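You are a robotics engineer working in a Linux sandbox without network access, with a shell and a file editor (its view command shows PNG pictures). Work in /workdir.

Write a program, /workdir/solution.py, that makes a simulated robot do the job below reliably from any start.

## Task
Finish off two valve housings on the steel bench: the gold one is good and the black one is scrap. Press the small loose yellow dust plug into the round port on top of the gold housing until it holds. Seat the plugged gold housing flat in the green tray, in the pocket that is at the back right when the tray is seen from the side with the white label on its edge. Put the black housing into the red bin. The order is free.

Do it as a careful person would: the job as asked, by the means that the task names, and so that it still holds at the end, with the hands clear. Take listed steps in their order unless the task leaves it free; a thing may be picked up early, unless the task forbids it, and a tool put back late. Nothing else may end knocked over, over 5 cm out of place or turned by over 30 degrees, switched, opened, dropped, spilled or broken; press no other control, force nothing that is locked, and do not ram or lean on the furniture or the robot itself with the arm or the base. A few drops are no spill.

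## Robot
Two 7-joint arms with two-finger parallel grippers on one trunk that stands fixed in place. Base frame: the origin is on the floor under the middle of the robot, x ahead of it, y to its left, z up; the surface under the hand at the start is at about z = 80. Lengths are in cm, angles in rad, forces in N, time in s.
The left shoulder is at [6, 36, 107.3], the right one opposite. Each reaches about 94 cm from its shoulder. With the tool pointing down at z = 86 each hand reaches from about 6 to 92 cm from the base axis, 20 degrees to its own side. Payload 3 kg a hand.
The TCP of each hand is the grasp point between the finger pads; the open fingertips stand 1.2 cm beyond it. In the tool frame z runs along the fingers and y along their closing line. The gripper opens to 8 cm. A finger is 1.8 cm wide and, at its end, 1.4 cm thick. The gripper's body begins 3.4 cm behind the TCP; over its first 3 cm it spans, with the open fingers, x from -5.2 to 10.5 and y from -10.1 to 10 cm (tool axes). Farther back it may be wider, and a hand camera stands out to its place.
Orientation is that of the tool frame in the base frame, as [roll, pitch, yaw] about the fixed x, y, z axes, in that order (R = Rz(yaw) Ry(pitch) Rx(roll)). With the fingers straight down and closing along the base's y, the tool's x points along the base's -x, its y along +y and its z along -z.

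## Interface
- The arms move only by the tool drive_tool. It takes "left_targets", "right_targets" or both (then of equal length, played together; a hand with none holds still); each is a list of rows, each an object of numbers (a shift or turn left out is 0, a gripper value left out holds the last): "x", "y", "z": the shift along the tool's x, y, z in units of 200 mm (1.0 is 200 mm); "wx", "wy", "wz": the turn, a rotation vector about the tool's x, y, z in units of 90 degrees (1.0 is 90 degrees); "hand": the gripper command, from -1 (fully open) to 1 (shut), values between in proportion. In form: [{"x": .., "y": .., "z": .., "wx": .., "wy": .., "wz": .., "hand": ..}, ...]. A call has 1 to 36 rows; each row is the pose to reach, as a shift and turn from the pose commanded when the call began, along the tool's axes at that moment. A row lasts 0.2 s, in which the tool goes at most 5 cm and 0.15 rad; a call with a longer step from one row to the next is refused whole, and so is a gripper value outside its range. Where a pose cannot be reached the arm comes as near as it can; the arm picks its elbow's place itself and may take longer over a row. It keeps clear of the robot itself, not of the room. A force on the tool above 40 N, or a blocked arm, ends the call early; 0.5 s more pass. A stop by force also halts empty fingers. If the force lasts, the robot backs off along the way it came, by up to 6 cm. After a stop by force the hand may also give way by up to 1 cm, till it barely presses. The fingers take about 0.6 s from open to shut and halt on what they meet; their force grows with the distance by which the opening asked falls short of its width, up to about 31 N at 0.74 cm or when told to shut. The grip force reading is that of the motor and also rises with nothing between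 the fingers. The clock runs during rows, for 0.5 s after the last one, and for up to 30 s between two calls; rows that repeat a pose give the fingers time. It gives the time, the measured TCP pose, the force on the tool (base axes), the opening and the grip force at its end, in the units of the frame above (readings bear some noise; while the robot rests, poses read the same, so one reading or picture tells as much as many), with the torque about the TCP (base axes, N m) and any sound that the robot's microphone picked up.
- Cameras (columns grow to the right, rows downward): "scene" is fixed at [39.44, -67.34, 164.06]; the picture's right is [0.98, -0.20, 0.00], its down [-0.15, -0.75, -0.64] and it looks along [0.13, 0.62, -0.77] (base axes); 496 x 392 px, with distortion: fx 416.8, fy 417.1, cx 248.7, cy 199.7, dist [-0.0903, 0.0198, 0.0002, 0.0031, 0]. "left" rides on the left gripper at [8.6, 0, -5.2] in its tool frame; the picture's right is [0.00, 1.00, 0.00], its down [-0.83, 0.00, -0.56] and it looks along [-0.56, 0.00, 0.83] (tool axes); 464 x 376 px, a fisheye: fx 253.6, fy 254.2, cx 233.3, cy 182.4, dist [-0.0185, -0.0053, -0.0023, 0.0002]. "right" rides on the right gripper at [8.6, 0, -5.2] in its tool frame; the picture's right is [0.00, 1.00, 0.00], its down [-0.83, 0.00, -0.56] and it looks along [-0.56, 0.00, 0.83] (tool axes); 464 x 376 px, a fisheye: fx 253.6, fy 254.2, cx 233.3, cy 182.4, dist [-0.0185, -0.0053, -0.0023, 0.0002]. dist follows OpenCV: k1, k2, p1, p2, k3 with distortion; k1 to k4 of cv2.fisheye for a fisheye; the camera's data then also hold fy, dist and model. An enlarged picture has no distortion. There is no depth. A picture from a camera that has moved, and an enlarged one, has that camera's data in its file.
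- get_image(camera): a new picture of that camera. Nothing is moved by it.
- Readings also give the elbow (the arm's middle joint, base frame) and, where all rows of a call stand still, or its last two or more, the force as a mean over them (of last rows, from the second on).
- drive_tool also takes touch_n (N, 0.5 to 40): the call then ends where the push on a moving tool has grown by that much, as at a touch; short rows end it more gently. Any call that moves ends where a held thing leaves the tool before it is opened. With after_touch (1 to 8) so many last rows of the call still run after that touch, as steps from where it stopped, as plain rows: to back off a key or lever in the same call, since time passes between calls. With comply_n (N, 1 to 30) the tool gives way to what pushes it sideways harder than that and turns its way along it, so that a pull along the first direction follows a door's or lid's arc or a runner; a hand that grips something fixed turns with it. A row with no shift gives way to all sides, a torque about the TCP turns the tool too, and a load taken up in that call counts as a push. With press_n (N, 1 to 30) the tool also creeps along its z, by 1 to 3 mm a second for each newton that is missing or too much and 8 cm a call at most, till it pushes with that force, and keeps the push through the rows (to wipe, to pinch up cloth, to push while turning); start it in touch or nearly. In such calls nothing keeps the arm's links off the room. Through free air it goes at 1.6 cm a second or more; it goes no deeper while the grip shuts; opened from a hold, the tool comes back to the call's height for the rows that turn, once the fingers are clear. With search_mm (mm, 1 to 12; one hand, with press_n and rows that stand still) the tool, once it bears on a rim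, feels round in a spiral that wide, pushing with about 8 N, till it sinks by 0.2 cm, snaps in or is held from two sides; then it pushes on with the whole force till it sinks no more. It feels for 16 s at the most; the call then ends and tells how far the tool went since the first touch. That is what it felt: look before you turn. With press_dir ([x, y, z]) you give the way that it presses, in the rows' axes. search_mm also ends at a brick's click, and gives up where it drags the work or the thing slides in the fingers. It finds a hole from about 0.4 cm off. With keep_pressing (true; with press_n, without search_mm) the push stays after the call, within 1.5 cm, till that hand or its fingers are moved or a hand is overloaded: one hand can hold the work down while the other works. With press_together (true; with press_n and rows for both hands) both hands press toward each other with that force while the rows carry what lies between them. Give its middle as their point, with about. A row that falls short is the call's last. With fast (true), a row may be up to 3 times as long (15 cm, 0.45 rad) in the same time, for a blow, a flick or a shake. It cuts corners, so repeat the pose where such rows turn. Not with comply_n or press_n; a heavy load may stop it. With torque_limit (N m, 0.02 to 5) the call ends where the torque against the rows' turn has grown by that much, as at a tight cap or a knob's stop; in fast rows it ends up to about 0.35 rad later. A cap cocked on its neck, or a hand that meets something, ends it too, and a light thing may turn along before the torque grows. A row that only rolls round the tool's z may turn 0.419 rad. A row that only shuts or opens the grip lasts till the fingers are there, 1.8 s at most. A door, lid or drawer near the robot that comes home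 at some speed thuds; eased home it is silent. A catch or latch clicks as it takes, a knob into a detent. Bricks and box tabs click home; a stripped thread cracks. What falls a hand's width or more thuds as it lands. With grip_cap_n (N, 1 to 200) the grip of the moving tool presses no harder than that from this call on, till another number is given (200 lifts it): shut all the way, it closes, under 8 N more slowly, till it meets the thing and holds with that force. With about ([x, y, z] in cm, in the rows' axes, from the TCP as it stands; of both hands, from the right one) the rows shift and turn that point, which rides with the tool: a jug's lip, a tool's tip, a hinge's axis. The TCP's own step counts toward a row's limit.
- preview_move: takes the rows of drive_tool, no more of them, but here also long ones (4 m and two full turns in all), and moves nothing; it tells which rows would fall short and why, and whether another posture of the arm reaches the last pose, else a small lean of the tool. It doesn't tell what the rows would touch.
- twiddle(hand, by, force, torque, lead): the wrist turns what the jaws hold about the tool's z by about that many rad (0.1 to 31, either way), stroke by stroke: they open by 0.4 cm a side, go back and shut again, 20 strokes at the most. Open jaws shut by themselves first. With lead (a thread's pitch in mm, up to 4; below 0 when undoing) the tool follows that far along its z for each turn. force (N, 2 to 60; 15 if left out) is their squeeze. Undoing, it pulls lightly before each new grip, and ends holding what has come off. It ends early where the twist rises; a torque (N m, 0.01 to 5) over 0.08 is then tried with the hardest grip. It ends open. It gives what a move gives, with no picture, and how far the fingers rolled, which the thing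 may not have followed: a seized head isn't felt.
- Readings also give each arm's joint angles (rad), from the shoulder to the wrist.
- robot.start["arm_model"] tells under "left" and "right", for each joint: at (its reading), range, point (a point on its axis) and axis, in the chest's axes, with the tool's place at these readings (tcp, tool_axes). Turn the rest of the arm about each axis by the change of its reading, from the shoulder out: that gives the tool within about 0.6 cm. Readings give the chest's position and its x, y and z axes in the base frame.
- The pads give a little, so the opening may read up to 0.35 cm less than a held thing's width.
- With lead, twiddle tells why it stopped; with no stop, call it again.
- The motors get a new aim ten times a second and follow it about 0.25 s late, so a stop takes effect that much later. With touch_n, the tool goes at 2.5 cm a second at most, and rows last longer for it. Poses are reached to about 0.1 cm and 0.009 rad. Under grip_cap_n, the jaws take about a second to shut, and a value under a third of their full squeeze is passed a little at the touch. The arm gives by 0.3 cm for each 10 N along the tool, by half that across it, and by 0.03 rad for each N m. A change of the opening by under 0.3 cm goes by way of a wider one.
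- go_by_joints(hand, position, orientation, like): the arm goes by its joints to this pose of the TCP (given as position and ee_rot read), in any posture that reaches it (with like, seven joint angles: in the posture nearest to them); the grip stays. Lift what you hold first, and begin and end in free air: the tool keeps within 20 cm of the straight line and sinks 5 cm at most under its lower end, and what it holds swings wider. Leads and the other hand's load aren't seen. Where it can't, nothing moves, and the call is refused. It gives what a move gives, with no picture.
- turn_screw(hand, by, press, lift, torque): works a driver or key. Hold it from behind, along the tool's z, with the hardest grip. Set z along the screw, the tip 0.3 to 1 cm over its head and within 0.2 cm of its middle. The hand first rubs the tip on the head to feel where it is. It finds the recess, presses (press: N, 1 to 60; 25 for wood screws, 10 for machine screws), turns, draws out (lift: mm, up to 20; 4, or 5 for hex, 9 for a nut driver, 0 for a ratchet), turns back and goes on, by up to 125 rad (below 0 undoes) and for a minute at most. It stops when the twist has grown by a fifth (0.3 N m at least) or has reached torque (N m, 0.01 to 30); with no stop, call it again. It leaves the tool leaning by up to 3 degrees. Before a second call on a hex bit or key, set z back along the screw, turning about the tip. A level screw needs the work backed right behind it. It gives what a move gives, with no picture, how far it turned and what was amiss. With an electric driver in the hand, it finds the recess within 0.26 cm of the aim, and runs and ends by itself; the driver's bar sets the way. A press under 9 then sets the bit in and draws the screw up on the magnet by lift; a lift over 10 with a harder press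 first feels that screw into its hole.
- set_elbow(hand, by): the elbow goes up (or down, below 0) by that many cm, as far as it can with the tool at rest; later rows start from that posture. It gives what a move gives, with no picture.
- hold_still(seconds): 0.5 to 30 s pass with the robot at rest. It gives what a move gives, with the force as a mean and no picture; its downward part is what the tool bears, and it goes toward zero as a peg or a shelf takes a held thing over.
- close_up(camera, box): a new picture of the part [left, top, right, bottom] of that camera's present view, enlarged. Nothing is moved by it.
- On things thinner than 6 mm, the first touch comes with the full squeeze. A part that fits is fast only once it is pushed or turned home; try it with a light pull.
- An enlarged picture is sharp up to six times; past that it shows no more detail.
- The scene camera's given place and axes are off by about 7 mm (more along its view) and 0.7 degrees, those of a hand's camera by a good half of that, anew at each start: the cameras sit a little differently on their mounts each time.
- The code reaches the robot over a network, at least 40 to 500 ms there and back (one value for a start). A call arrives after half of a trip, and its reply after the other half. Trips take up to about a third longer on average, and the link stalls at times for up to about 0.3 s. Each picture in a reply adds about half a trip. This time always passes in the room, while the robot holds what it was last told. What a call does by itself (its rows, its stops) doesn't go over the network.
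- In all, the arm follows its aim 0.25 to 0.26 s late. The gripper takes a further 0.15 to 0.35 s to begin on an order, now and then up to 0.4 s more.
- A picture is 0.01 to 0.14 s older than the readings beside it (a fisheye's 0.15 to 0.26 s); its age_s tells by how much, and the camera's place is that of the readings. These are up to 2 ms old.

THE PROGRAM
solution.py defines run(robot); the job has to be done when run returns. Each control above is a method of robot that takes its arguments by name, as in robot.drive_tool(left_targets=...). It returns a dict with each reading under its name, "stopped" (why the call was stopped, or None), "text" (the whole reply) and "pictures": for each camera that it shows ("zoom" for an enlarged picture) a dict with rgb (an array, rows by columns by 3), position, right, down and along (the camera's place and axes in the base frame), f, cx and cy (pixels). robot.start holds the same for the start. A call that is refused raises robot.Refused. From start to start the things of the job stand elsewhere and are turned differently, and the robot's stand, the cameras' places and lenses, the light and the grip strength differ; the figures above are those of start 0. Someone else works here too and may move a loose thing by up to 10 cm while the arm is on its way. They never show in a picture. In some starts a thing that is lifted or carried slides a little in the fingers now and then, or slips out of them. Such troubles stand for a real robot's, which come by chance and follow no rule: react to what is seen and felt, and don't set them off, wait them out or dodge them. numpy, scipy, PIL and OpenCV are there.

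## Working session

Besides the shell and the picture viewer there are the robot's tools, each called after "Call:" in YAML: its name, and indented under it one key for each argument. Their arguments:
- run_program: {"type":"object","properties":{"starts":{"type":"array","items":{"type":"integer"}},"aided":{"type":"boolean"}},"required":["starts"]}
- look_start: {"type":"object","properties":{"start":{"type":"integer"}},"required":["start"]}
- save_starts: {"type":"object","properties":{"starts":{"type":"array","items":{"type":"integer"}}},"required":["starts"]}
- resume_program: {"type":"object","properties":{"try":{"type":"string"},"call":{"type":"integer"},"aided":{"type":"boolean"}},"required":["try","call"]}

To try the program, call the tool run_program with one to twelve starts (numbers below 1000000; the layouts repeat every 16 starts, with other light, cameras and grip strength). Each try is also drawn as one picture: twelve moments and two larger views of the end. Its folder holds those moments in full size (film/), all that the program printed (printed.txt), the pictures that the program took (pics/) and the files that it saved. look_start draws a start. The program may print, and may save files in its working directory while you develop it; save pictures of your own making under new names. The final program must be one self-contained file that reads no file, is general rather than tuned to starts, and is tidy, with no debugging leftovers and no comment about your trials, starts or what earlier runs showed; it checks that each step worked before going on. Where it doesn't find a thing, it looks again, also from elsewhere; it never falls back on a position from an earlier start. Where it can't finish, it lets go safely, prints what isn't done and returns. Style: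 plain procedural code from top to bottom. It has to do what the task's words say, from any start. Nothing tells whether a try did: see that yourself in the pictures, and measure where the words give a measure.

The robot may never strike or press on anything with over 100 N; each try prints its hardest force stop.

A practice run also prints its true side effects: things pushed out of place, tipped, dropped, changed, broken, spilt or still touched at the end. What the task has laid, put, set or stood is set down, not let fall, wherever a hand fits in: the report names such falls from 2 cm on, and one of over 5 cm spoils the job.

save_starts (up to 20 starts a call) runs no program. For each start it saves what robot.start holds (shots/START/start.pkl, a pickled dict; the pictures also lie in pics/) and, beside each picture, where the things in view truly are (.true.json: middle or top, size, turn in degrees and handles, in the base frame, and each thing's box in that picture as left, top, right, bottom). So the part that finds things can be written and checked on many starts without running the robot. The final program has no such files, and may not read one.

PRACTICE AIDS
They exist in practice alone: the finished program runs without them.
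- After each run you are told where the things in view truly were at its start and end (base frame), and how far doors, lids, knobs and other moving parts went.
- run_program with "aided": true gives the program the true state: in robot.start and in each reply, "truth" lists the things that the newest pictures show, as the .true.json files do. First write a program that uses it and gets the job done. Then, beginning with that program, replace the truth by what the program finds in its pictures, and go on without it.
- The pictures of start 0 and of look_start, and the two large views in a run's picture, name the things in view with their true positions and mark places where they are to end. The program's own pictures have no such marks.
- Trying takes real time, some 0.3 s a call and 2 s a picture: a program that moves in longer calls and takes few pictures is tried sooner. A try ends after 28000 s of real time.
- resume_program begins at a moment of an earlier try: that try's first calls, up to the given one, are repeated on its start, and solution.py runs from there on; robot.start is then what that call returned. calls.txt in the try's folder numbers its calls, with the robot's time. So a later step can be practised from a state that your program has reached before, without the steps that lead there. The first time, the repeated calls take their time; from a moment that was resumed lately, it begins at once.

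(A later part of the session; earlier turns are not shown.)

View /workdir/view/a.jpg

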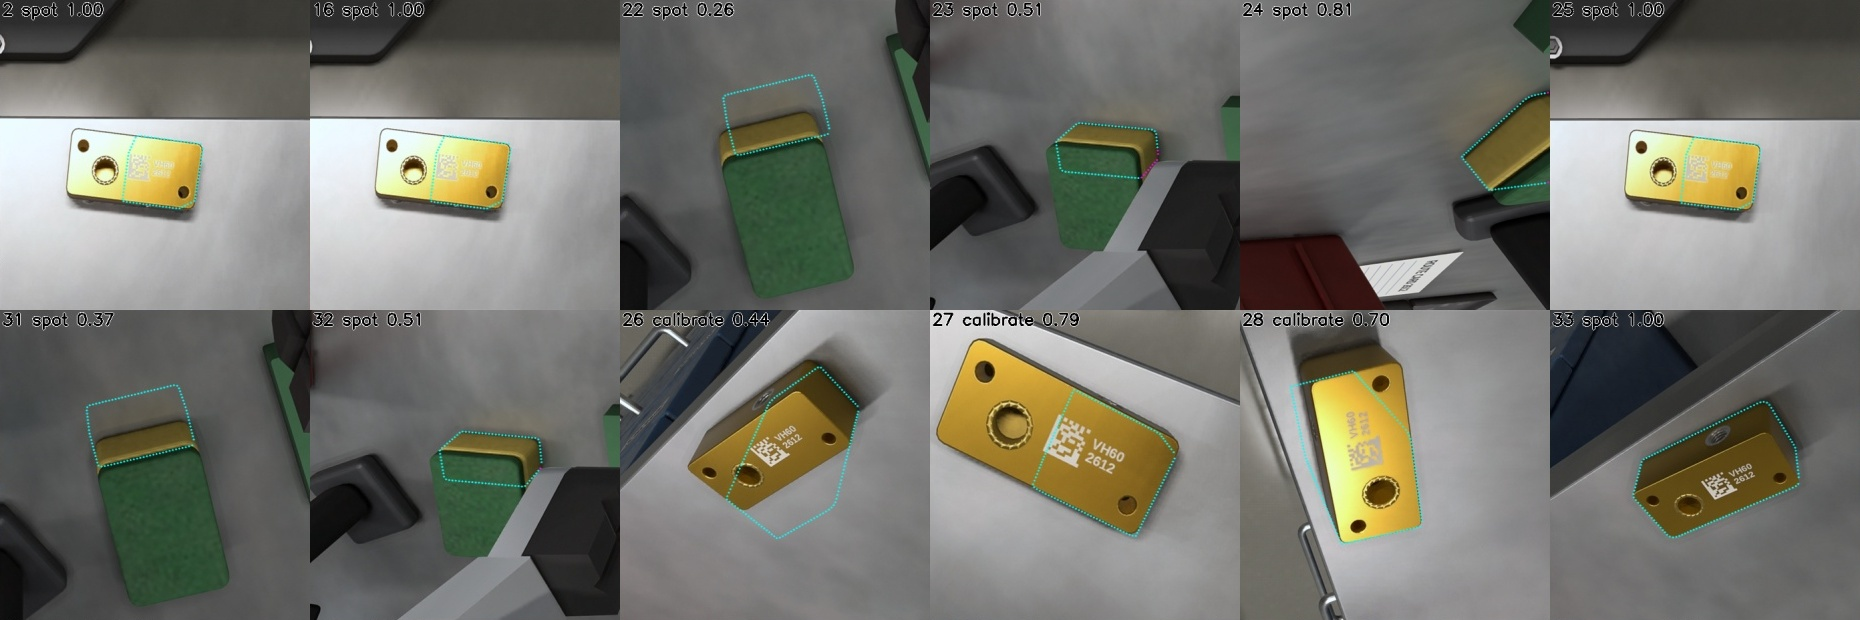

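```bash
cd /workdir; ls; ls dev; wc -l dev/main.py; sed -n 1,420p dev/main.py
```

```text
__pycache__
dev
mont.py
pics
runs
shots
solution.py
start0
view
build.sh
cases.py
clut.py
ed.py
exp_motion.py
exp_motion2.py
exp_slip.py
exp_views.py
hooks.py
lib0.py
main.py
main_v1.py
main_v2a.py
main_v2b.py
mont.py
off.py
pick.py
show.py
sum.sh
t1.py
t10.py
t11.py
t12.py
t2.py
t3.py
t4.py
t5.py
t6.py
t7.py
t8.py
t9.py
v0.py
1405 dev/main.py
"""Put the black valve housing into the red bin, plug the gold one, and seat it in the green tray.

Things are found by colour in the hand cameras and located by fitting the outline of their shape to
enlarged pictures. Lengths are in cm and angles in degrees; poses are 4 x 4 matrices in the base frame.
A step that fails raises RuntimeError; the hand then lets go safely and the step begins with a new look.
"""
import itertools
import re

import cv2
import numpy as np
from numpy.linalg import inv, norm
from scipy.ndimage import distance_transform_edt, map_coordinates
from scipy.spatial.transform import Rotation


# ---------------------------------------------------------------- geometry

def frame(position=(0, 0, 0), rotation=np.eye(3)):
    pose = np.eye(4)
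    pose[:3, :3], pose[:3, 3] = rotation, position
    return pose


def shift(x, y, z):
    return frame((x, y, z))


def twist(vector):
    """Pose from three shifts and a rotation vector in rad."""
    return frame(vector[:3], cv2.Rodrigues(np.array(vector[3:6], float))[0])


def turn(axis, degrees):
    return twist(np.radians(degrees) * np.eye(6)[3 + "xyz".index(axis)])


def lifted(pose, height):
    return shift(0, 0, height) @ pose


def lean(pose):
    """Angle between a pose's z axis and the vertical."""
    return np.degrees(np.arccos(np.clip(pose[2, 2], -1, 1)))


def apply(pose, points):
    return np.asarray(points, float) @ pose[:3, :3].T + pose[:3, 3]


def unit(vector):
    return vector / max(norm(vector), 1e-9)


def grid(xs, ys, zs):
    return np.stack(np.meshgrid(xs, ys, zs, indexing="ij"), -1).reshape(-1, 3).astype(float)


def hand_pose(position, yaw, tilt=0, roll=0):
    """Fingers down, the camera toward the robot at yaw 0; a positive tilt raises the camera."""
    return frame(position) @ turn("z", yaw) @ turn("y", 180 + tilt) @ turn("x", roll)


def block(length, width, bottom, top, radius=0.0, at=(0, 0)):
    """Corners of a box with rounded upright edges."""
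    arc = np.radians(np.linspace(0, 90, 5 if radius else 1))
    corner = np.column_stack([length / 2 - radius + radius * np.cos(arc), width / 2 - radius + radius * np.sin(arc)])
    ring = np.vstack([corner * signs for signs in itertools.product((1, -1), repeat=2)]) + at
    return np.vstack([np.column_stack([ring, np.full(len(ring), z)]) for z in (bottom, top)])


def drum(lower, upper, bottom, top):
    """Corners of an upright cone frustum with these two diameters."""
    arc = np.linspace(0, 2 * np.pi, 24, endpoint=False)
    return np.vstack([np.column_stack([size / 2 * np.cos(arc), size / 2 * np.sin(arc), np.full(24, z)])
                      for size, z in ((lower, bottom), (upper, top))])


def skin(profile, y_from, y_to, spacing=0.9):
    """Points on the surface of a polygon in x and z that is drawn out along y."""
    profile = np.array(profile, float)
    rim = np.vstack([np.linspace(a, b, int(norm(b - a) / spacing) + 1, endpoint=False)
                     for a, b in zip(profile, np.roll(profile, -1, axis=0))])
    inner = (rim[::2] + profile.mean(axis=0)) / 2
    ys = np.linspace(y_from, y_to, int((y_to - y_from) / spacing) + 2)
    return np.vstack([np.insert(rim, 1, y, axis=1) for y in ys] + [np.insert(inner, 1, y, axis=1) for y in ys[[0, -1]]])


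def box_skin(parts):
    """Points on the boxes round these parts."""
    bounds = [(*part.min(axis=0), *part.max(axis=0)) for part in parts]
    return np.vstack([skin([(x0, z0), (x1, z0), (x1, z1), (x0, z1)], y0, y1) for x0, y0, z0, x1, y1, z1 in bounds])


def placed(pose, parts):
    return [(pose, part) for part in parts]


def crossed(solids, eye, points, depth=np.inf, margin=0.0):
    """Which sight lines from the eye through the points meet the box round a (pose, part) within depth times that."""
    hit = np.zeros(len(points), bool)
    for pose, part in solids:
        origin = apply(inv(pose), eye)
        rays = apply(inv(pose), points) - origin + 1e-9
        a, b = (part.min(axis=0) - margin - origin) / rays, (part.max(axis=0) + margin - origin) / rays
        enter, leave = np.minimum(a, b).max(axis=1), np.maximum(a, b).min(axis=1)
        hit |= (enter < leave) & (leave > 0) & (enter < depth)
    return hit


# ---------------------------------------------------------------- the things, each about its own middle

GOLD, BLACK = "gold housing", "black housing"
HOUSING = [block(5.98, 2.78, -1.05, 1.05, 0.3)]
MARKING = np.vstack([grid(np.linspace(0.3, 0.75, 8), np.linspace(-0.3, 0.6, 14), [1.05]),
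                     grid(np.linspace(0.95, 1.6, 6), np.linspace(-0.1, 0.5, 6), [1.05])])
PLUG = [drum(0.72, 0.86, -1.03, -0.46), drum(1.49, 1.49, -0.46, -0.24),
        drum(1.18, 1.18, -0.24, 0.95), drum(1.35, 1.35, 0.95, 1.03)]
PLUG_SEAT = shift(-1.3, -0.2, 1.61)       # the plug, pressed home, in the housing's frame
PLUG_STEM = 0.57
LOOSE_PLUG, IN_PORT, FAST = "loose", "in the port", "fast"
PLUGGED_HOUSING = HOUSING + [apply(PLUG_SEAT, part) for part in PLUG[1:]]

TRAY = [block(19.0, 14.4, -0.8, 0.8)]     # the label is on the -y edge and the pocket floors lie at z = 0
POCKETS = [(4.7, 3.6), (-4.7, 3.6), (4.7, -3.6), (-4.7, -3.6)]
SEAT = shift(*POCKETS[0], 1.05)           # a housing in the back right pocket, in the tray's frame

BIN = [block(1.0, 23.4, -6.2, 6.2, at=(6.95, 0)), block(1.0, 23.4, -6.2, 6.2, at=(-6.95, 0)),
       block(14.9, 1.6, -6.2, 6.2, at=(0, 10.9)), block(14.9, 1.0, -6.2, 0.2, at=(0, -11.2)),
       block(14.9, 23.4, -6.2, -5.8)]     # side walls, back wall, low front wall, floor
BIN_FLOOR, BIN_RIM = -5.8, 6.2

# The ways a thing can rest, each with the yaws at which to try it.
FLAT, HALF, FULL = np.eye(4), range(0, 180, 30), range(0, 360, 30)
BOX_RESTS = [(FLAT, HALF), (turn("x", 90), HALF), (turn("y", 90), HALF)]
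PLUGGED_RESTS = [(rest, FULL) for rest in (FLAT, turn("x", 90), turn("x", -90),
                                           turn("y", 90), turn("y", -90), turn("y", 156))]
PLUG_RESTS = [(FLAT, [0]), (turn("x", 180), [0]), (turn("y", 94), FULL)]

# For each thing: the hand that handles it, its colour, its area seen from above (cm2), how far an edge may
# lie off its outline, how far a first guess may be off, and its size between the fingers.
THINGS = {
    GOLD: dict(hand="left", colour="yellow", area=(7, 50), slack=0.08, reach=1.2,
               parts=HOUSING, rests=BOX_RESTS, size=(5.98, 2.78, 2.1)),
    BLACK: dict(hand="right", colour="black", area=(7, 50), slack=0.08, reach=1.2,
                parts=HOUSING, rests=BOX_RESTS, size=(5.98, 2.78, 2.1)),
    "plug": dict(hand="left", colour="yellow", area=(0.8, 7), slack=0.05, reach=0.6,
                 parts=PLUG, rests=PLUG_RESTS, size=(1.18, 1.18, 2.06)),
    "tray": dict(hand="left", colour="green", area=(130, 450), slack=0.15, reach=2.5,
                 parts=TRAY, rests=[(FLAT, range(0, 180, 15))]),
    "bin": dict(hand="right", colour="red", area=(200, 1100), slack=0.35, reach=4.0,
                parts=BIN, rests=[(FLAT, range(0, 360, 15))]),
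}

# How freely a fit may shift (cm) and turn (rad) a thing, and how far a camera may sit off its mount.
RESTING = (5, 5, 0.02, 0.001, 0.001, 0.5)
LEVEL = (5, 5, 0.6, 0.001, 0.001, 0.5)
LOOSE = (5, 5, 1.5, 0.3, 0.3, 0.5)
BETWEEN_PADS = (0.15, 0.04, 0.15, 0.01, 0.15, 0.01)
MOUNT_SPREAD = (0.4, 0.4, 0.5, 0.007, 0.007, 0.007)

# ---------------------------------------------------------------- the robot

SIDE = {"left": 1, "right": -1}
OTHER = {"left": "right", "right": "left"}
FINGERTIP = 1.2
NEAREST, FARTHEST = 33, 92                # where things can lie: ahead of the trunk, and within the arms' reach
LIFT = 2.6
LIGHT_GRIP, FULL_GRIP = 4, 200
PALM = block(4.4, 20.4, -16.0, -3.4)
HAND_SKIN = np.vstack([
    box_skin([block(4.4, 20.4, -10.0, -3.4), block(2.4, 3.6, -9.0, -4.6, at=(-4.1, 0))]),
    skin([(9.35, -5.0), (7.4, -6.5), (9.2, -9.0), (11.3, -7.4)], -1.4, 1.4),
    skin([(7.8, -6.8), (2.2, -9.0), (2.6, -10.5), (8.2, -8.3)], -0.8, 0.8),
    *[drum(size, size, z, z - 1) for size, z in ((6.4, -8.9), (9, -11), (9, -13), (9, -15), (10, -18), (10, -22))],
])
ARM_SLICE = drum(7, 12, -6, -3)
TILTS = (0, 7, -7, 14, -14, 21, -21, 28, -28, 35, -35, 42, -42, 49, 56, 62)
PARKED = {"left": hand_pose((46, 40, 116), 0), "right": hand_pose((46, -44, 116), 0)}
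LOOKOUTS = {
    "left": [hand_pose((55, 10, 114), 0, 15), hand_pose((46, -2, 112), -20, 28), hand_pose((70, 8, 108), -120, 30),
             hand_pose((52, 26, 112), 0, 15)],
    "right": [hand_pose((55, -28, 114), 0, 15), hand_pose((48, -4, 112), 20, 28), hand_pose((68, -12, 110), 120, 30),
              hand_pose((54, -44, 116), 0, 25)],
}
# Views round a thing: yaw from the middle of the wrist's range, tilt, distance, and its place in the picture.
VIEWS_ROUND = ((35, -10, 22, (-0.3, -0.1)), (95, 10, 24, (0, -0.3)), (-35, 10, 19, (0.3, 0)),
               (-95, 28, 22, (0, 0)), (-125, -10, 20, (0, 0)), (125, -10, 20, (0, 0)))

# The height map of the bench, and the margins (cm) that the hand must, should and likes to keep.
MAP_CORNER, MAP_CELL, MAP_CELLS = np.array([20.0, -75.0]), 0.2, (448, 704)
MARGINS = (0.35, 1.0, 1.8)

state = {}


# ---------------------------------------------------------------- what is known of the bench

def shape(name):
    return PLUGGED_HOUSING if name == GOLD and state["plug"] != LOOSE_PLUG else THINGS[name]["parts"]


def corners(name, pose):
    return apply(pose, np.vstack(shape(name)))


def tray_contents():
    """The finished housings that stood in the tray from the outset, and the places of their plugs."""
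    pockets = state["filled"] if "tray" in state["known"] else []
    return [[(state["known"]["tray"], block(*size, at=pocket)) for pocket in pockets]
            for size in ((6.4, 3.2, 0, 2.2), (4.4, 2.2, 2.2, 3.8))]


def obstacles(skip=None):
    """The parts of all known things but one, as (pose, part)."""
    housings, plugs = tray_contents()
    return housings + plugs + [(pose, part) for name, pose in state["known"].items() if name != skip
                               for part in shape(name)]


def cells(points):
    indices = np.round((np.asarray(points)[..., :2] - MAP_CORNER) / MAP_CELL).astype(np.int32)
    return np.clip(indices, 0, np.array(MAP_CELLS, np.int32) - 1)


def map_points(height, every=1):
    return grid(*[corner + MAP_CELL * np.arange((every - 1) / 2, count, every)
                  for corner, count in zip(MAP_CORNER, MAP_CELLS)], np.atleast_1d(height))


def disc(diameter):
    return cv2.getStructuringElement(cv2.MORPH_ELLIPSE, (round(diameter / MAP_CELL) | 1,) * 2)


def terrain(skip=None):
    """A height map for each margin. Clutter is only roughly known, so it doesn't count in the tightest one."""
    heights = np.full(MAP_CELLS, state["bench"], np.float32)
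    for points in sorted((apply(*solid) for solid in obstacles(skip)), key=lambda points: points[:, 2].max()):
        cv2.fillConvexPoly(heights, cv2.convexHull(cells(points)[:, ::-1].copy()), float(points[:, 2].max()))
    layers = [heights] + [np.maximum(heights, state["clutter"])] * 2
    return np.dstack([cv2.dilate(layer, disc(2 * margin)) for layer, margin in zip(layers, MARGINS)])


def above(ground, points):
    """For each of the height maps, how high the lowest of these points is above it."""
    return (points[:, 2:] - ground[tuple(cells(points).T)]).min(axis=0)


def fingers(opening):
    return [block(width, thick, bottom, top, at=(0, side * (opening / 2 + out + thick / 2)))
            for side in (1, -1)
            for width, thick, out, bottom, top in ((1.8, 1.5, 0, -1.0, FINGERTIP), (2.1, 2.3, 0.4, -3.4, -1.0))]


def arm_joints(hand, pose):
    """Shoulder, elbow and wrist of an elbow-up arm with its tool at this pose."""
    shoulder = np.array([6, 36 * SIDE[hand], 107.3])
    flange, axis = apply(pose, (0, 0, -21)), pose[:3, 2]
    elbow = shoulder + (0, 0, 20)
    for _ in range(3):
        back = elbow - flange
        wrist = flange + 8.8 * unit(back - axis * (back @ axis))
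        span, line = norm(wrist - shoulder), unit(wrist - shoulder)
        along = (32.7 ** 2 - 39.3 ** 2 + span ** 2) / (2 * span)
        elbow = shoulder + along * line + np.sqrt(max(32.7 ** 2 - along ** 2, 0)) * unit((0, 0, 1) - line * line[2])
    return shoulder, elbow, wrist


def strain(hand, pose):
    """0 for an easy pose, growing toward the arm's stretch and the wrist's stops; infinite out of reach."""
    shoulder, elbow, wrist = arm_joints(hand, pose)
    x, y, _ = apply(inv(pose), wrist)
    roll = abs((np.degrees(np.arctan2(y, x)) + 45 * SIDE[hand] + 180) % 360 - 180)
    bend = np.degrees(np.arccos(unit(wrist - elbow) @ pose[:3, 2]))
    stretch = norm(wrist - shoulder)
    if stretch > 70.8 or roll > 157 or not 12 < bend < 140:
        return np.inf
    return max(0, stretch - 67) / 2 + max(0, roll - 120) / 20 + max(0, 30 - bend, bend - 120) / 10


def headroom(hand, pose, tips, ground):
    """For each margin, how far the arm could sink from this pose; tips are the fingers' and their load's points."""
    _, elbow, wrist = arm_joints(hand, pose)
    body = np.vstack([apply(pose, HAND_SKIN)] + [ARM_SLICE + wrist + back * unit(elbow - wrist) for back in (0, 7, 14)])
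    return np.minimum(above(ground, body) - MARGINS, above(ground, apply(pose, tips)))


def awkwardness(hand, pose, tips, ground, least=0.05):
    """Cost of working at this pose; infinite where it is out of reach or has under the least headroom."""
    cost = max(strain(hand, pose), strain(hand, lifted(pose, 4)))
    if cost == np.inf:
        return cost
    tight, fair, wide = headroom(hand, pose, tips, ground)
    return np.inf if tight < least else cost + max(0, -fair) + 0.3 * max(0, -wide)


def best(options):
    """The cheapest of these (cost, value) pairs; its value is None if no cost is finite."""
    return min([(np.inf, None), *options], key=lambda option: option[0])


def cheapest(options, failure):
    cost, value = best(options)
    if cost == np.inf:
        raise RuntimeError(failure)
    return value


# ---------------------------------------------------------------- moving

def call(control, **arguments):
    reply = getattr(state["robot"], control)(**arguments)
    state["readings"].update(reply)
    if state["plug"] == FAST and re.search(r"heard:.*\bpop\b", reply["text"]):
        state["plug"] = IN_PORT
    return reply


def tool(hand):
    readings = state["readings"]
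    return frame(readings[hand + "_position"], Rotation.from_euler("xyz", readings[hand + "_ee_rot"]).as_matrix())


def width(hand):
    return state["readings"][hand + "_gripper_width"]


def middle_yaw(hand, position):
    """The yaw at which the wrist is halfway between its stops."""
    return np.degrees(np.arctan2(position[1] - 36 * SIDE[hand], position[0] - 6)) - 45 * SIDE[hand]


def coordinates(hand, pose):
    """Position, yaw, tilt and roll; the yaw is counted so that the wrist never has to pass its stop."""
    yaw, tilt, roll = Rotation.from_matrix((turn("y", 180) @ pose)[:3, :3]).as_euler("ZYX", degrees=True)
    middle = middle_yaw(hand, pose[:3, 3])
    return np.r_[pose[:3, 3], middle + (-yaw - middle + 180) % 360 - 180, tilt, roll]


def turning(hand, start, goal):
    return norm((coordinates(hand, goal) - coordinates(hand, start))[3:])


def between(hand, poses, step, angle):
    """Evenly spaced poses on the straight ways from each of these to the next, without the first."""
    way = np.array([coordinates(hand, pose) for pose in poses])
    change = np.diff(way, axis=0)
    lengths = np.maximum(norm(change[:, :3], axis=1) / step, np.abs(change[:, 3:]).sum(axis=1) / angle)
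    marks = np.r_[0, np.cumsum(lengths + 1e-9)]
    places = np.linspace(0, marks[-1], int(marks[-1]) + 2)[1:]
    return [hand_pose(c[:3], *c[3:]) for c in np.column_stack([np.interp(places, marks, column) for column in way.T])]


def steps(hand, goals, step, angle):
    return between(hand, [state["aim"][hand], *goals], step, angle)


def check_hold(hand):
    held = state["held"][hand]
    if held and (width(hand) < 0.3 or "left the tool" in state["readings"]["text"]):
        state["held"][hand] = None
        state["last seen"][held["name"]] = np.r_[tool(hand)[:2, 3], state["bench"] + 1]
        raise RuntimeError(f"the {held['name']} slipped out of the fingers")
    if held and abs(width(hand) - held["size"]) > 0.5:
        held["size"] = width(hand)
        raise RuntimeError(f"the {held['name']} has turned in the fingers")


def drive(hand, poses, **options):
    """Plays the poses as rows and comes to rest; gives the reason if the arm was stopped on the way.

    Rows count from the commanded pose, which is kept as the aim and corrected by the readings.
    """
    poses = list(poses) + [poses[-1]] * 2
    while poses:
        count = len(poses) if len(poses) <= 23 else 20
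        rows = []
        for pose in poses[:count]:
            step = inv(state["aim"][hand]) @ pose
            values = np.r_[step[:3, 3] / 20, Rotation.from_matrix(step[:3, :3]).as_rotvec() / (np.pi / 2)]
            rows.append(dict(zip(("x", "y", "z", "wx", "wy", "wz"), values.tolist())))
        stopped = call("drive_tool", **{hand + "_targets": rows}, **options)["stopped"]
        aim, poses = poses[count - 1], poses[count:]
        miss = tool(hand)[:3, 3] - aim[:3, 3]
        if not stopped and (norm(miss) > 1.0 or turning(hand, tool(hand), aim) > 3):
            stopped = "it is not where it was sent"
        state["aim"][hand] = tool(hand) if stopped else shift(*(0.2 * miss)) @ aim
        check_hold(hand)
        if stopped:
            return stopped
    return None


def move(hand, *goals):
    """Goes straight from goal to goal, more slowly with a load, and checks that it got there."""
    stopped = drive(hand, steps(hand, goals, *((2.0, 6.5) if state["held"][hand] else (4.0, 7.5))))
    if stopped:
        raise RuntimeError(f"the {hand} hand did not get to its goal ({stopped})")


def settle(hand, goal, tolerance=0.12):
    """Goes to the goal and corrects the small error that a move leaves."""
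    move(hand, goal)
    for _ in range(4):
        miss = tool(hand)[:3, 3] - goal[:3, 3]
        if norm(miss * (1, 1, 0.6)) < tolerance:
            return
        state["aim"][hand] = shift(*(0.5 * miss)) @ state["aim"][hand]
        move(hand, goal)


def feel(hand, goal, step=0.45):
    """Goes slowly to the goal and stops at a touch; tells whether there was one."""
    return drive(hand, steps(hand, [goal], step, 3.0), touch_n=4) is not None


def rise(hand, height):
    """Goes straight up by this much, drawing back toward the shoulder where the arm is too short for it."""
    start = tool(hand)
    back = unit((arm_joints(hand, start)[0] - start[:3, 3]) * (1, 1, 0))
```

```bash
cd /workdir; sed -n 420,930p dev/main.py
```

```text
    back = unit((arm_joints(hand, start)[0] - start[:3, 3]) * (1, 1, 0))
    goals = [shift(*(distance * back)) @ lifted(start, height) for distance in range(6)]
    move(hand, next((goal for goal in goals if strain(hand, goal) < np.inf), goals[0]))


def tip_points(hand):
    """Points on a hand's fingers and their load, in its tool frame."""
    held = state["held"][hand]
    load = [apply(held["pose"], box_skin(shape(held["name"])))] if held else []
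    return np.vstack([box_skin(fingers(width(hand)))] + load)


def ways(hand, start, goal):
    """The straight way, then detours: turning first or last, with another tilt halfway, or nearer to the shoulder."""
    first, last = coordinates(hand, start), coordinates(hand, goal)
    middle = (first + last) / 2
    nearer = np.r_[(middle[:2] + (50, 20 * SIDE[hand])) / 2, middle[2]]
    detours = [[], [(*first[:3], *last[3:])], [(*last[:3], *first[3:])]]
    for tilt in (0, 25, -25):
        detours += [[(*middle[:4], tilt, 0)], [(*first[:4], tilt, 0), (*last[:4], tilt, 0)],
                    [(*nearer, first[3], tilt, 0), (*nearer, last[3], tilt, 0)]]
    return [[start, *[hand_pose(c[:3], *c[3:]) for c in detour], goal] for detour in detours]


def raised(hand, way, tips, ground):
    """The poses along a way, each no higher than it takes to keep the hand and its load clear of everything."""
    poses = way[:1] + between(hand, way, 1.5, 5.0)
    rooms = np.array([(headroom(hand, pose, tips, ground) - (np.inf, 3, 0)).max() for pose in poses])
    wanted = min([2.0] + [room for room in rooms[[0, -1]] if room > 0.8])
    apart = np.abs(np.arange(len(poses))[:, None] - np.arange(len(poses)))
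    lifts = np.maximum(wanted - rooms - 2.0 * np.maximum(apart - 1, 0), 0).max(axis=1)
    lifts = np.minimum(np.maximum.accumulate(lifts), np.maximum.accumulate(lifts[::-1])[::-1])
    return [lifted(pose, lift) for pose, lift in zip(poses, lifts)]


def travel(hand, goal):
    """Goes to the goal by the lowest way that is clear and within reach."""
    ground, tips, start, options = terrain(), tip_points(hand), state["aim"][hand], []
    for way in ways(hand, start, goal):
        poses = raised(hand, way, tips, ground)
        excess = max(pose[2, 3] for pose in poses) - max(start[2, 3], goal[2, 3])
        cost = excess + 3 * sum(strain(hand, pose) == np.inf for pose in poses[2:])
        options.append((cost + 0.1 * len(poses), poses))
        if cost < 2.5 and len(way) == 2:
            break
    poses = best(options)[1]
    if poses[-1][2, 3] < goal[2, 3] + 2.5:
        return move(hand, *poses, goal)
    move(hand, *poses)
    if feel(hand, goal):
        raise RuntimeError(f"the {hand} hand met something on its way down")


def set_opening(hand, opening):
    call("drive_tool", **{hand + "_targets": [{"hand": 1 - opening / 4}] * 2})


def squeeze(hand, force):
    call("drive_tool", **{hand + "_targets": [{"hand": 1}] * 4}, grip_cap_n=force)


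def park(hand):
    if norm(tool(hand)[:3, 3] - PARKED[hand][:3, 3]) > 3:
        travel(hand, PARKED[hand])


# ---------------------------------------------------------------- pictures

def make_view(hand, picture):
    """A picture with its colour cast removed and its camera's and tool's poses."""
    left, _, right = np.linalg.svd(np.column_stack([picture["right"], picture["down"], picture["along"]]))
    given = frame(picture["position"], left @ right)
    return dict(picture, hand=hand, given=given, tool=tool(hand), opening=width(hand), tints={},
                rgb=picture["rgb"].astype(np.float32) / state["white"][hand])


def camera(view, mount=None):
    return view["given"] @ twist(state["mount"][view["hand"]] if mount is None else mount)


def eye(view):
    return camera(view)[:3, 3]


def project(view, points, mount=None):
    pose = camera(view, mount)
    local = (np.asarray(points, float) - pose[:3, 3]) @ pose[:3, :3]
    if view.get("model") == "fisheye":
        radius = np.hypot(local[..., 0], local[..., 1]) + 1e-9
        angle = np.minimum(np.arctan2(radius, local[..., 2]), 1.5)
        scale = angle * np.polyval(np.r_[view["dist"][::-1], 1], angle ** 2) / radius
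    else:
        scale = 1 / np.maximum(local[..., 2], 0.5)
    return local[..., :2] * scale[..., None] * (view["f"], view.get("fy", view["f"])) + (view["cx"], view["cy"])


def sample(image, pixels, outside=0.0):
    return map_coordinates(image, [pixels[..., 1], pixels[..., 0]], order=1, cval=outside)


def colours_at(view, points):
    pixels = project(view, points)
    return np.column_stack([sample(view["rgb"][..., channel], pixels) for channel in range(3)])


def tint(view, colour):
    """Per pixel: about 1 for that colour and 0 for bare steel; 'black' is a colourless darkness on a log scale."""
    if colour not in view["tints"]:
        rgb = cv2.GaussianBlur(view["rgb"], (0, 0), 0.8)
        red, green, blue = np.moveaxis(rgb, -1, 0)
        level = rgb.max(axis=-1) + 20
        view["tints"][colour] = {
            "yellow": (np.minimum(red, green) - blue) / level / 0.45,
            "green": (green - np.maximum(red, blue)) / level / 0.3,
            "red": (red - np.maximum(green, blue)) / level / 0.5,
            "black": np.log(275 / level) / 0.9 * (1.2 - 1.5 * np.clip(np.ptp(rgb, axis=-1) / level, 0.13, 0.5)),
        }[colour]
    return view["tints"][colour]


def wide_view(hand):
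    return make_view(hand, state["robot"].get_image(camera=hand)["pictures"][hand])


def close_view(hand, points, margin=0.8):
    """An enlarged picture of these points and a margin (cm) round them."""
    lens = state["lens"][hand]
    lens = dict(lens, given=tool(hand) @ inv(lens["tool"]) @ lens["given"])
    rows, columns = lens["rgb"].shape[:2]
    pixels = project(lens, points)
    margin *= lens["f"] / norm(np.mean(points, axis=0) - eye(lens))
    half = int(np.clip(np.ptp(pixels, axis=0).max() / 2 + margin, 39, rows / 2 - 1))
    u, v = np.clip((pixels.min(axis=0) + pixels.max(axis=0)) / 2, half, (columns - 1 - half, rows - 1 - half))
    box = [int(u) - half, int(v) - half, int(u) + half, int(v) + half]
    return make_view(hand, state["robot"].close_up(camera=hand, box=box)["pictures"]["zoom"])


def confusing(view, name):
    """The parts that a thing can't be told from in this view: the hand, its load, and things of a like colour."""
    solids = placed(view["tool"], [PALM] + fingers(view["opening"]))
    held = state["held"][view["hand"]]
    if held and held["name"] != name:
        solids += placed(view["tool"] @ held["pose"], shape(held["name"]))
    if name in (GOLD, "plug"):
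        other = "plug" if name == GOLD else GOLD
        solids += tray_contents()[1] + [(state["known"][thing], part) for thing in (other, BLACK, "bin")
                                        if thing in state["known"] and (name == "plug" or thing == other)
                                        for part in shape(thing)]
    return solids


def hidden(view, points, name=None):
    """Which points can't be made out: off the picture, behind something, or against something confusing."""
    rows, columns = view["rgb"].shape[:2]
    pixels = project(view, points)
    return ((pixels < 5).any(axis=1) | (pixels > (columns - 6, rows - 6)).any(axis=1)
            | crossed(confusing(view, name), eye(view), points, margin=0.08)
            | crossed(obstacles(name), eye(view), points, 1 - 0.2 / norm(points - eye(view), axis=1)))


# ---------------------------------------------------------------- fitting a shape's outline to pictures

def outline(view, parts, pose):
    """Points along the outline of these convex parts (in their frame) and its outward normals in the picture."""
    filled = np.zeros(view["rgb"].shape[:2], np.uint8)
    points, normals = [], []
    for part in parts:
        pixels = np.clip(project(view, apply(pose, part)), -3000, 3000)
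        order = cv2.convexHull(pixels.astype(np.float32), returnPoints=False)[:, 0]
        cv2.fillConvexPoly(filled, np.round(pixels[order] * 16).astype(np.int32), 1, shift=4)
        order = np.r_[order, order[0]]
        sides = np.diff(pixels[order], axis=0)
        lengths = norm(sides, axis=1) + 1e-9
        marks = np.r_[0, np.cumsum(lengths)]
        places = np.linspace(0, marks[-1], int(np.clip(marks[-1] / 5, 24, 250)) + 2)[1:-1]
        side = np.searchsorted(marks, places) - 1
        share = ((places - marks[side]) / lengths[side])[:, None]
        points.append(part[order[side]] * (1 - share) + part[order[side + 1]] * share)
        normals.append(sides[side, ::-1] * (1, -1) / lengths[side, None])
    points, normals = np.vstack(points), np.vstack(normals)
    outer = sample(filled, np.round(project(view, apply(pose, points)) + 2 * normals)) == 0
    return points[outer], normals[outer]


def glancing(view, pose, points):
    """Which points on a housing belong only to faces that are seen so flatly that they mirror the bench."""
    sight = apply(inv(pose), eye(view)) - points
    on_face = np.abs(points) > HOUSING[0].max(axis=0) - 0.31
    cosines = (on_face * np.sign(points) * sight).max(axis=1) / norm(sight, axis=1)
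    return (cosines > 0.03) & (cosines < 0.3)


def find_edges(view, name, pose, reach):
    """Looks across the outline, this far (cm) to either side, for the place where the thing's colour ends."""
    points, normals = outline(view, shape(name), pose)
    seen = ~hidden(view, apply(pose, points), name)
    if name in (GOLD, BLACK):
        seen &= ~glancing(view, pose, points)
    points, normals = points[seen], normals[seen]
    scale = view["f"] / norm(pose[:3, 3] - eye(view))
    span = int(np.clip(reach * scale, 3, 70))
    marks = np.arange(-span - 3, span + 4)
    pixels = project(view, apply(pose, points))
    lines = np.clip(pixels[:, None] + marks[:, None] * normals[:, None], 0, np.array(view["rgb"].shape[1::-1]) - 1)
    profile = sample(tint(view, THINGS[name]["colour"]), lines)
    drop = profile[:, :-4] - profile[:, 4:]
    index = 1 + np.argmax(drop[:, 1:-1] * (1 - 0.3 * np.abs(marks[3:-3]) / span), axis=1)
    before, peak, after = (drop[np.arange(len(index)), index + k] for k in (-1, 0, 1))
    offsets = marks[index + 2] + np.clip(0.5 * (before - after) / np.minimum(before - 2 * peak + after, -1e-6), -1, 1)
    return dict(view=view, points=points, normals=normals, pixels=pixels + offsets[:, None] * normals,
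                offsets=offsets, clear=peak > 0.2, span=span, scale=scale, share=seen.sum() / max(len(seen), 1))


def agreement(name, pose, views, least_seen=0.3):
    """The share of the visible outline that has an edge on it, in the worst view; views may disagree a little."""
    slack, play, scores = THINGS[name]["slack"] * min(1.7, np.sqrt(len(views))), 0.12 * (len(views) > 1), []
    nudges = grid(*[np.linspace(-play, play, 11)] * 2, [0])[:, :2]
    for view in views:
        edges = find_edges(view, name, pose, 2.5 * slack + play)
        misses = np.abs(edges["offsets"] - edges["scale"] * nudges @ edges["normals"].T)
        good = edges["clear"] & (misses < max(1.2, slack * edges["scale"]))
        scores.append(good.mean(axis=1).max() if edges["share"] > least_seen else 0.0)
    return min(scores)


def in_sight(view, name, pose):
    """The share of a thing's outline that can be made out in this view."""
    return find_edges(view, name, pose, 0)["share"]


def fit(name, pose, views, freedom, reach, axes=np.eye(3), mount_too=False, least_seen=0.3):
    """Moves a pose, and the camera's mount if asked, until the outline lies on the edges; gives it with its score."""
    hand, slack = views[0]["hand"], THINGS[name]["slack"]
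    pivot = frame(pose[:3, 3], axes)
    local = inv(pivot) @ pose
    count = 12 if mount_too else 6
    stiffness = 1 / np.r_[freedom, MOUNT_SPREAD][:count] ** 2
    values = np.r_[np.zeros(6), state["mount"][hand]]

    def misses(trial):
        moved = pivot @ twist(trial) @ local
        return np.concatenate([((project(e["view"], apply(moved, e["points"]), trial[6:]) - e["pixels"])
                                * e["normals"]).sum(axis=1) for e in edges])

    for distance in np.geomspace(max(reach, 2 * slack), 1.5 * slack, 7):
        edges = [find_edges(view, name, pose, distance) for view in views]
        weights = np.concatenate([e["clear"] * 60 / max(len(e["clear"]), 60) for e in edges])
        widths = np.concatenate([np.full(len(e["clear"]), max(1.0, e["span"] / 4)) for e in edges])
        base = misses(values)
        slopes = np.column_stack([(misses(values + 1e-4 * np.eye(12)[k]) - base) / 1e-4 for k in range(count)])
        change = np.zeros(count)
        for softness in (4, 2, 1, 1):
            trust = weights / (1 + ((base + slopes @ change) / (softness * widths)) ** 2)
            change = -np.linalg.solve(slopes.T @ (slopes * trust[:, None]) + np.diag(stiffness),
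                                      slopes.T @ (trust * base) + stiffness * values[:count])
        values[:count] += change
        pose = pivot @ twist(values) @ local
        state["mount"][hand] = values[6:].copy()
    return pose, agreement(name, pose, views, least_seen)


def possible(name, pose):
    """Whether a thing can lie so: not in the air, and not sunk into the bench or the solid part of the tray."""
    points = corners(name, pose)
    if "tray" in state["known"]:
        local = apply(inv(state["known"]["tray"]), points)
        sunk = (np.abs(local[:, :2]) < (9.1, 6.8)).all(axis=1) & (local[:, 2] < 0.4)
        in_pocket = (np.abs(np.abs(local[:, :2]) - POCKETS[0]) < (3.7, 2.1)).all(axis=1) & (local[:, 2] > -0.4)
        if (sunk & ~in_pocket).any():
            return False
    return -0.4 < points[:, 2].min() - state["bench"] < 2.5


def best_fit(name, guesses, views):
    """Fits a thing as it rests in each guess, and the best of these at any height and lean if none will do."""
    def winner(results):
        return max([(guesses[0], 0.0)] + [(pose, score) for pose, score in results if possible(name, pose)],
                   key=lambda result: result[1] + 0.03 * (lean(result[0]) < 5))

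    reach, calibrated = THINGS[name]["reach"], views[0]["hand"] in state["calibrated"]
    fits = sorted((fit(name, guess, views, RESTING if calibrated else LEVEL, reach) for guess in guesses),
                  key=lambda result: -result[1])
    if not calibrated or name in ("tray", "bin"):
        return fits[0]
    resting = winner(fits)
    if resting[1] > 0.82:
        return resting
    loose = winner(fit(name, pose, views, LOOSE, reach) for pose, _ in fits[:10])
    return loose if loose[1] > max(0.75, resting[1] + 0.15) else resting


# ---------------------------------------------------------------- finding things

def rest_height(name, rest=FLAT):
    return state["bench"] - corners(name, rest)[:, 2].min()


def blobs(view, name):
    """Middles of the patches that have the thing's colour and size, as if they lay on the bench."""
    colour, points = THINGS[name]["colour"], map_points(rest_height(name))
    image = sample(tint(view, colour), project(view, points), 3.0 * (colour == "black")).reshape(MAP_CELLS)
    if colour == "black":
        image = cv2.morphologyEx(image, cv2.MORPH_CLOSE, disc(1.4))
        image = cv2.morphologyEx(image, cv2.MORPH_TOPHAT, disc(6.0))
    mask = (image > 0.45).astype(np.uint8)
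    mask[mask > 0] = ~crossed(confusing(view, name), eye(view), points[mask.ravel() > 0], margin=0.15)
    if name != "plug":
        mask = cv2.morphologyEx(mask, cv2.MORPH_CLOSE, disc(1.8 if name == GOLD else 0.8))
    mask = cv2.morphologyEx(mask, cv2.MORPH_OPEN, disc(0.6 if name == "plug" else 1.4))
    _, _, stats, middles = cv2.connectedComponentsWithStats(mask)
    low, high = THINGS[name]["area"]
    return [np.r_[MAP_CORNER + MAP_CELL * middle[::-1], points[0, 2]]
            for middle, area in zip(middles[1:], stats[1:, cv2.CC_STAT_AREA] * MAP_CELL ** 2) if low < area < high]


def guesses_at(name, middle, view):
    """Each way the thing can rest on the sight line through this point, on the bench or on what stands there."""
    def on_sight_line(height):
        return eye(view) + (middle - eye(view)) * (height - eye(view)[2]) / (middle[2] - eye(view)[2])

    support = terrain(name)[tuple(cells(on_sight_line(middle[2] + 2)))][0] - state["bench"]
    levels = [0, support - 0.8, support] if 1.2 < support < 2.5 and "size" in THINGS[name] else [0]
    rests = PLUGGED_RESTS if shape(name) is PLUGGED_HOUSING else THINGS[name]["rests"]
    return [frame(on_sight_line(level + rest_height(name, rest))) @ turn("z", yaw) @ rest
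            for level in levels for rest, yaws in rests for yaw in yaws]


def spot(hand, name, least=0.75, ruled_out=()):
    """Looks for a thing from where the hand is; notes its rough pose and gives the picture of it, or None."""
    extent = grid(*[(-1, 1)] * 3) * np.abs(np.vstack(shape(name))).max(axis=0)[[0, 0, 2]]
    near, whole, found = state["last seen"].get(name, (52, 0, 80)), wide_view(hand), None
    middles = [point for point in blobs(whole, name)
               if point[0] > NEAREST and norm(point[:2]) < FARTHEST and all(norm(point - no) > 2 for no in ruled_out)]
    for middle in sorted(middles, key=lambda point: norm(point - near))[:6]:
        view = whole if name == "bin" else close_view(hand, middle + extent, 1.5)
        middle = min(blobs(view, name) or [middle], key=lambda point: norm(point - middle))
        pose, score = best_fit(name, guesses_at(name, middle, view), [view])
        score *= min(1, 0.65 + 0.5 * in_sight(view, name, pose))
        if name == "tray" and score > least:
            pose = orient_tray(pose, view)
        if score > least and pose is not None:
            found, least, state["known"][name] = view, score, pose
        if least > 0.85:
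            break
    return found


def facing(view, pose, point, normal):
    """Cosine between a face's normal and the way from it to the camera."""
    return unit(eye(view) - apply(pose, point)) @ pose[:3, :3] @ normal


def label_evidence(view, pose):
    """1 if the tray's -y edge shows the label, -1 if it shows none, 0 if it can't be seen."""
    middle, beside = (apply(pose, grid(xs, [-7.2], np.linspace(-0.35, 0.35, 4)))
                      for xs in (np.linspace(-2.3, 2.3, 20), [-8, -6.5, -5, 5, 6.5, 8]))
    if facing(view, pose, (0, -7.2, 0), (0, -1, 0)) < 0.2 or hidden(view, middle, "tray").mean() > 0.3:
        return 0
    green_middle, green_beside = (np.median(sample(tint(view, "green"), project(view, points)))
                                  for points in (middle, beside))
    return 0 if green_beside < 0.35 else 1 if green_middle < 0.5 * green_beside else -1


def orient_tray(pose, view):
    """Turns the tray's pose by its label and, the first time, notes which pockets are filled. None if it can't."""
    poses = [pose, pose @ turn("z", 180)]
    first, second = (label_evidence(view, option) for option in poses)
    if first == second:
        return None
    pose = poses[int(second > first)]
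    if not state["filled"]:
        plain = np.median(colours_at(view, apply(pose, grid(np.linspace(-8, 8, 17), [-0.5, 0.5], [0.8]))), axis=0)
        inside = grid(np.linspace(-2.5, 2.5, 11), np.linspace(-1, 1, 7), [1.5])
        odd = [norm(colours_at(view, apply(pose, inside + (*pocket, 0))) - plain, axis=1) for pocket in POCKETS]
        state["filled"] = [pocket for pocket, off in zip(POCKETS[1:], odd[1:]) if np.median(off) > 0.35 * norm(plain)]
    return pose


def marking_contrast(view, pose):
    """How much whiter the top face is where the code is printed than on the port's side; 0 if it faces away."""
    if facing(view, pose, (0, 0, 1.05), (0, 0, 1)) < 0.25:
        return 0.0
    printed, plain = (sample(tint(view, "yellow"), project(view, apply(pose, MARKING * signs)))
                      for signs in ((1, 1, 1), (-1, -1, 1)))
    return plain.mean() - printed.mean() - 0.08


def orient_housing(pose, views):
    """Settles by the printed code and the plug where the port is, which the outline of a box leaves open."""
    return max([pose] + [pose @ turn(axis, 180) for axis in "xyz"], key=lambda option: (
        sum(marking_contrast(view, option) for view in views) + agreement(GOLD, option, views)))


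def view_pose(hand, place, yaw, tilt, distance, aim=(0, 0), skip=None):
    """A free pose, near this yaw and tilt, with a clear sight of a place; None if there is none."""
    lens = state["lens"][hand]
    mount = inv(lens["tool"]) @ lens["given"]
    sight = mount[:3, :3] @ unit(np.r_[aim, 1.0])
    ground, whole, tips, options = terrain(skip), terrain(), tip_points(hand), []
    for more_yaw, more_tilt, back in itertools.product((0, 20, -20, 45, -45), (0, 14, 28, 42), (0, 5, 10, 15)):
        goal = hand_pose(place, yaw + more_yaw, tilt + more_tilt) @ frame(-mount[:3, 3] - (distance + back) * sight)
        lines = np.linspace(place + grid([-2, 0, 2], [-2, 0, 2], [2]), (goal @ mount)[:3, 3], 40)
        unseen = np.mean([above(ground, line)[0] < 0 for line in np.swapaxes(lines, 0, 1)])
        cost = awkwardness(hand, goal, tips, whole, least=3.0)
        options.append((cost + abs(more_yaw) / 40 + more_tilt / 20 + back / 7 + 10 * unseen, goal))
    return best(options)[1]


def views_round(name):
    """Goes round a thing and gives an enlarged picture of it from each side."""
    hand = THINGS[name]["hand"]
    for offset, tilt, distance, aim in VIEWS_ROUND:
        place = state["known"][name][:3, 3]
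        goal = view_pose(hand, place, middle_yaw(hand, place) + SIDE[hand] * offset, tilt, distance, aim, name)
        if goal is not None:
            travel(hand, goal)
            yield close_view(hand, corners(name, state["known"][name]), 1.8)


def calibrate(name, first):
    """Measures how a hand's camera sits on its mount, and the bench's height, from views round a housing."""
    hand, views = THINGS[name]["hand"], [first]
    for count, view in enumerate(views_round(name), 2):
        pose, before = state["known"][name], state["mount"][hand]
        pose, score = fit(name, pose, views + [view], LEVEL, 1.4, mount_too=True)
        if score > 0.65 and abs(corners(name, pose)[:, 2].min() - state["bench"]) < 2.5:
            state["known"][name] = pose
            views.append(view)
        else:
            state["mount"][hand] = before
        if len(views) == 5:
            state["bench"] = corners(name, pose)[:, 2].min()
            state["calibrated"].add(hand)
            return views
        if count - len(views) > 2:
            break
    state["mount"][hand] = np.zeros(6)
    return None


def measure(name, first):
    """Fits a spotted thing to its first picture and one from another side; gives both, or None if none agree."""
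    for view in itertools.islice(views_round(name), 4):
        pose = state["known"][name]
        pose, score = best_fit(name, [pose] + guesses_at(name, pose[:3, 3], first), [first, view])
        if score > 0.7:
            state["known"][name] = pose
            return [first, view]
    return None


def lookouts(name):
    """The poses from which to look for a thing: over the whole bench, then round the place where it was last."""
    hand = THINGS[name]["hand"]
    yield from LOOKOUTS[hand]
    if name in state["last seen"]:
        place = state["last seen"][name]
        for offset in (120, 40, -40, -120):
            pose = view_pose(hand, place, middle_yaw(hand, place) + SIDE[hand] * offset, -20, 20)
            if pose is not None:
                yield pose


def find(name):
    """Finds a thing afresh and measures its pose; a poor likeness is followed up only if there is no good one."""
    hand = THINGS[name]["hand"]
    if name in state["known"]:
        state["last seen"][name] = state["known"].pop(name)[:3, 3]
    if width(hand) < 7.5:
        set_opening(hand, 8)
    for least in (0.75, 0.58):
        ruled_out = []
        for lookout in lookouts(name):
            if norm(tool(hand)[:3, 3] - lookout[:3, 3]) > 1.5:
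                travel(hand, lookout)
            first = spot(hand, name, least, ruled_out)
            if first is None:
                continue
            if name in ("tray", "bin"):
                return
            views = measure(name, first) if hand in state["calibrated"] else calibrate(name, first)
            if views:
                if name == GOLD:
                    state["known"][name] = orient_housing(state["known"][name], views)
                return
            ruled_out.append(state["known"].pop(name)[:3, 3])
    raise RuntimeError(f"the {name} is nowhere to be seen")


def confirm(hand, name, reach=0.7):
    """Measures a known thing again if it is in sight; tells how far it is off, or None if it isn't there."""
    before = state["known"][name]
    view = close_view(hand, corners(name, before), reach)
    if in_sight(view, name, before) < 0.15:
        return 0.0
    play = 1.5 * norm(before[:3, 3] - eye(view)) / view["f"]     # holds still what the view tells little about
    freedom = (play, play, *RESTING[2:5], play / np.abs(np.vstack(shape(name))).max())
    pose, score = fit(name, before, [view], freedom, reach, least_seen=0.08)
    if score < 0.62:
        return None
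    state["known"][name] = pose
    return norm(corners(name, pose) - corners(name, before), axis=1).max()


def map_clutter(views):
    """Heights of whatever else stands on the bench: the space that shows one and the same colour in all views."""
    levels = state["bench"] + np.arange(1, 22, 1.5)
    points = map_points(levels, 8)
    seen = np.array([~hidden(view, points) for view in views])
    rgb = np.array([colours_at(view, points) * ~crossed(obstacles(), eye(view), points, margin=1.0)[:, None]
                    for view in views])
```

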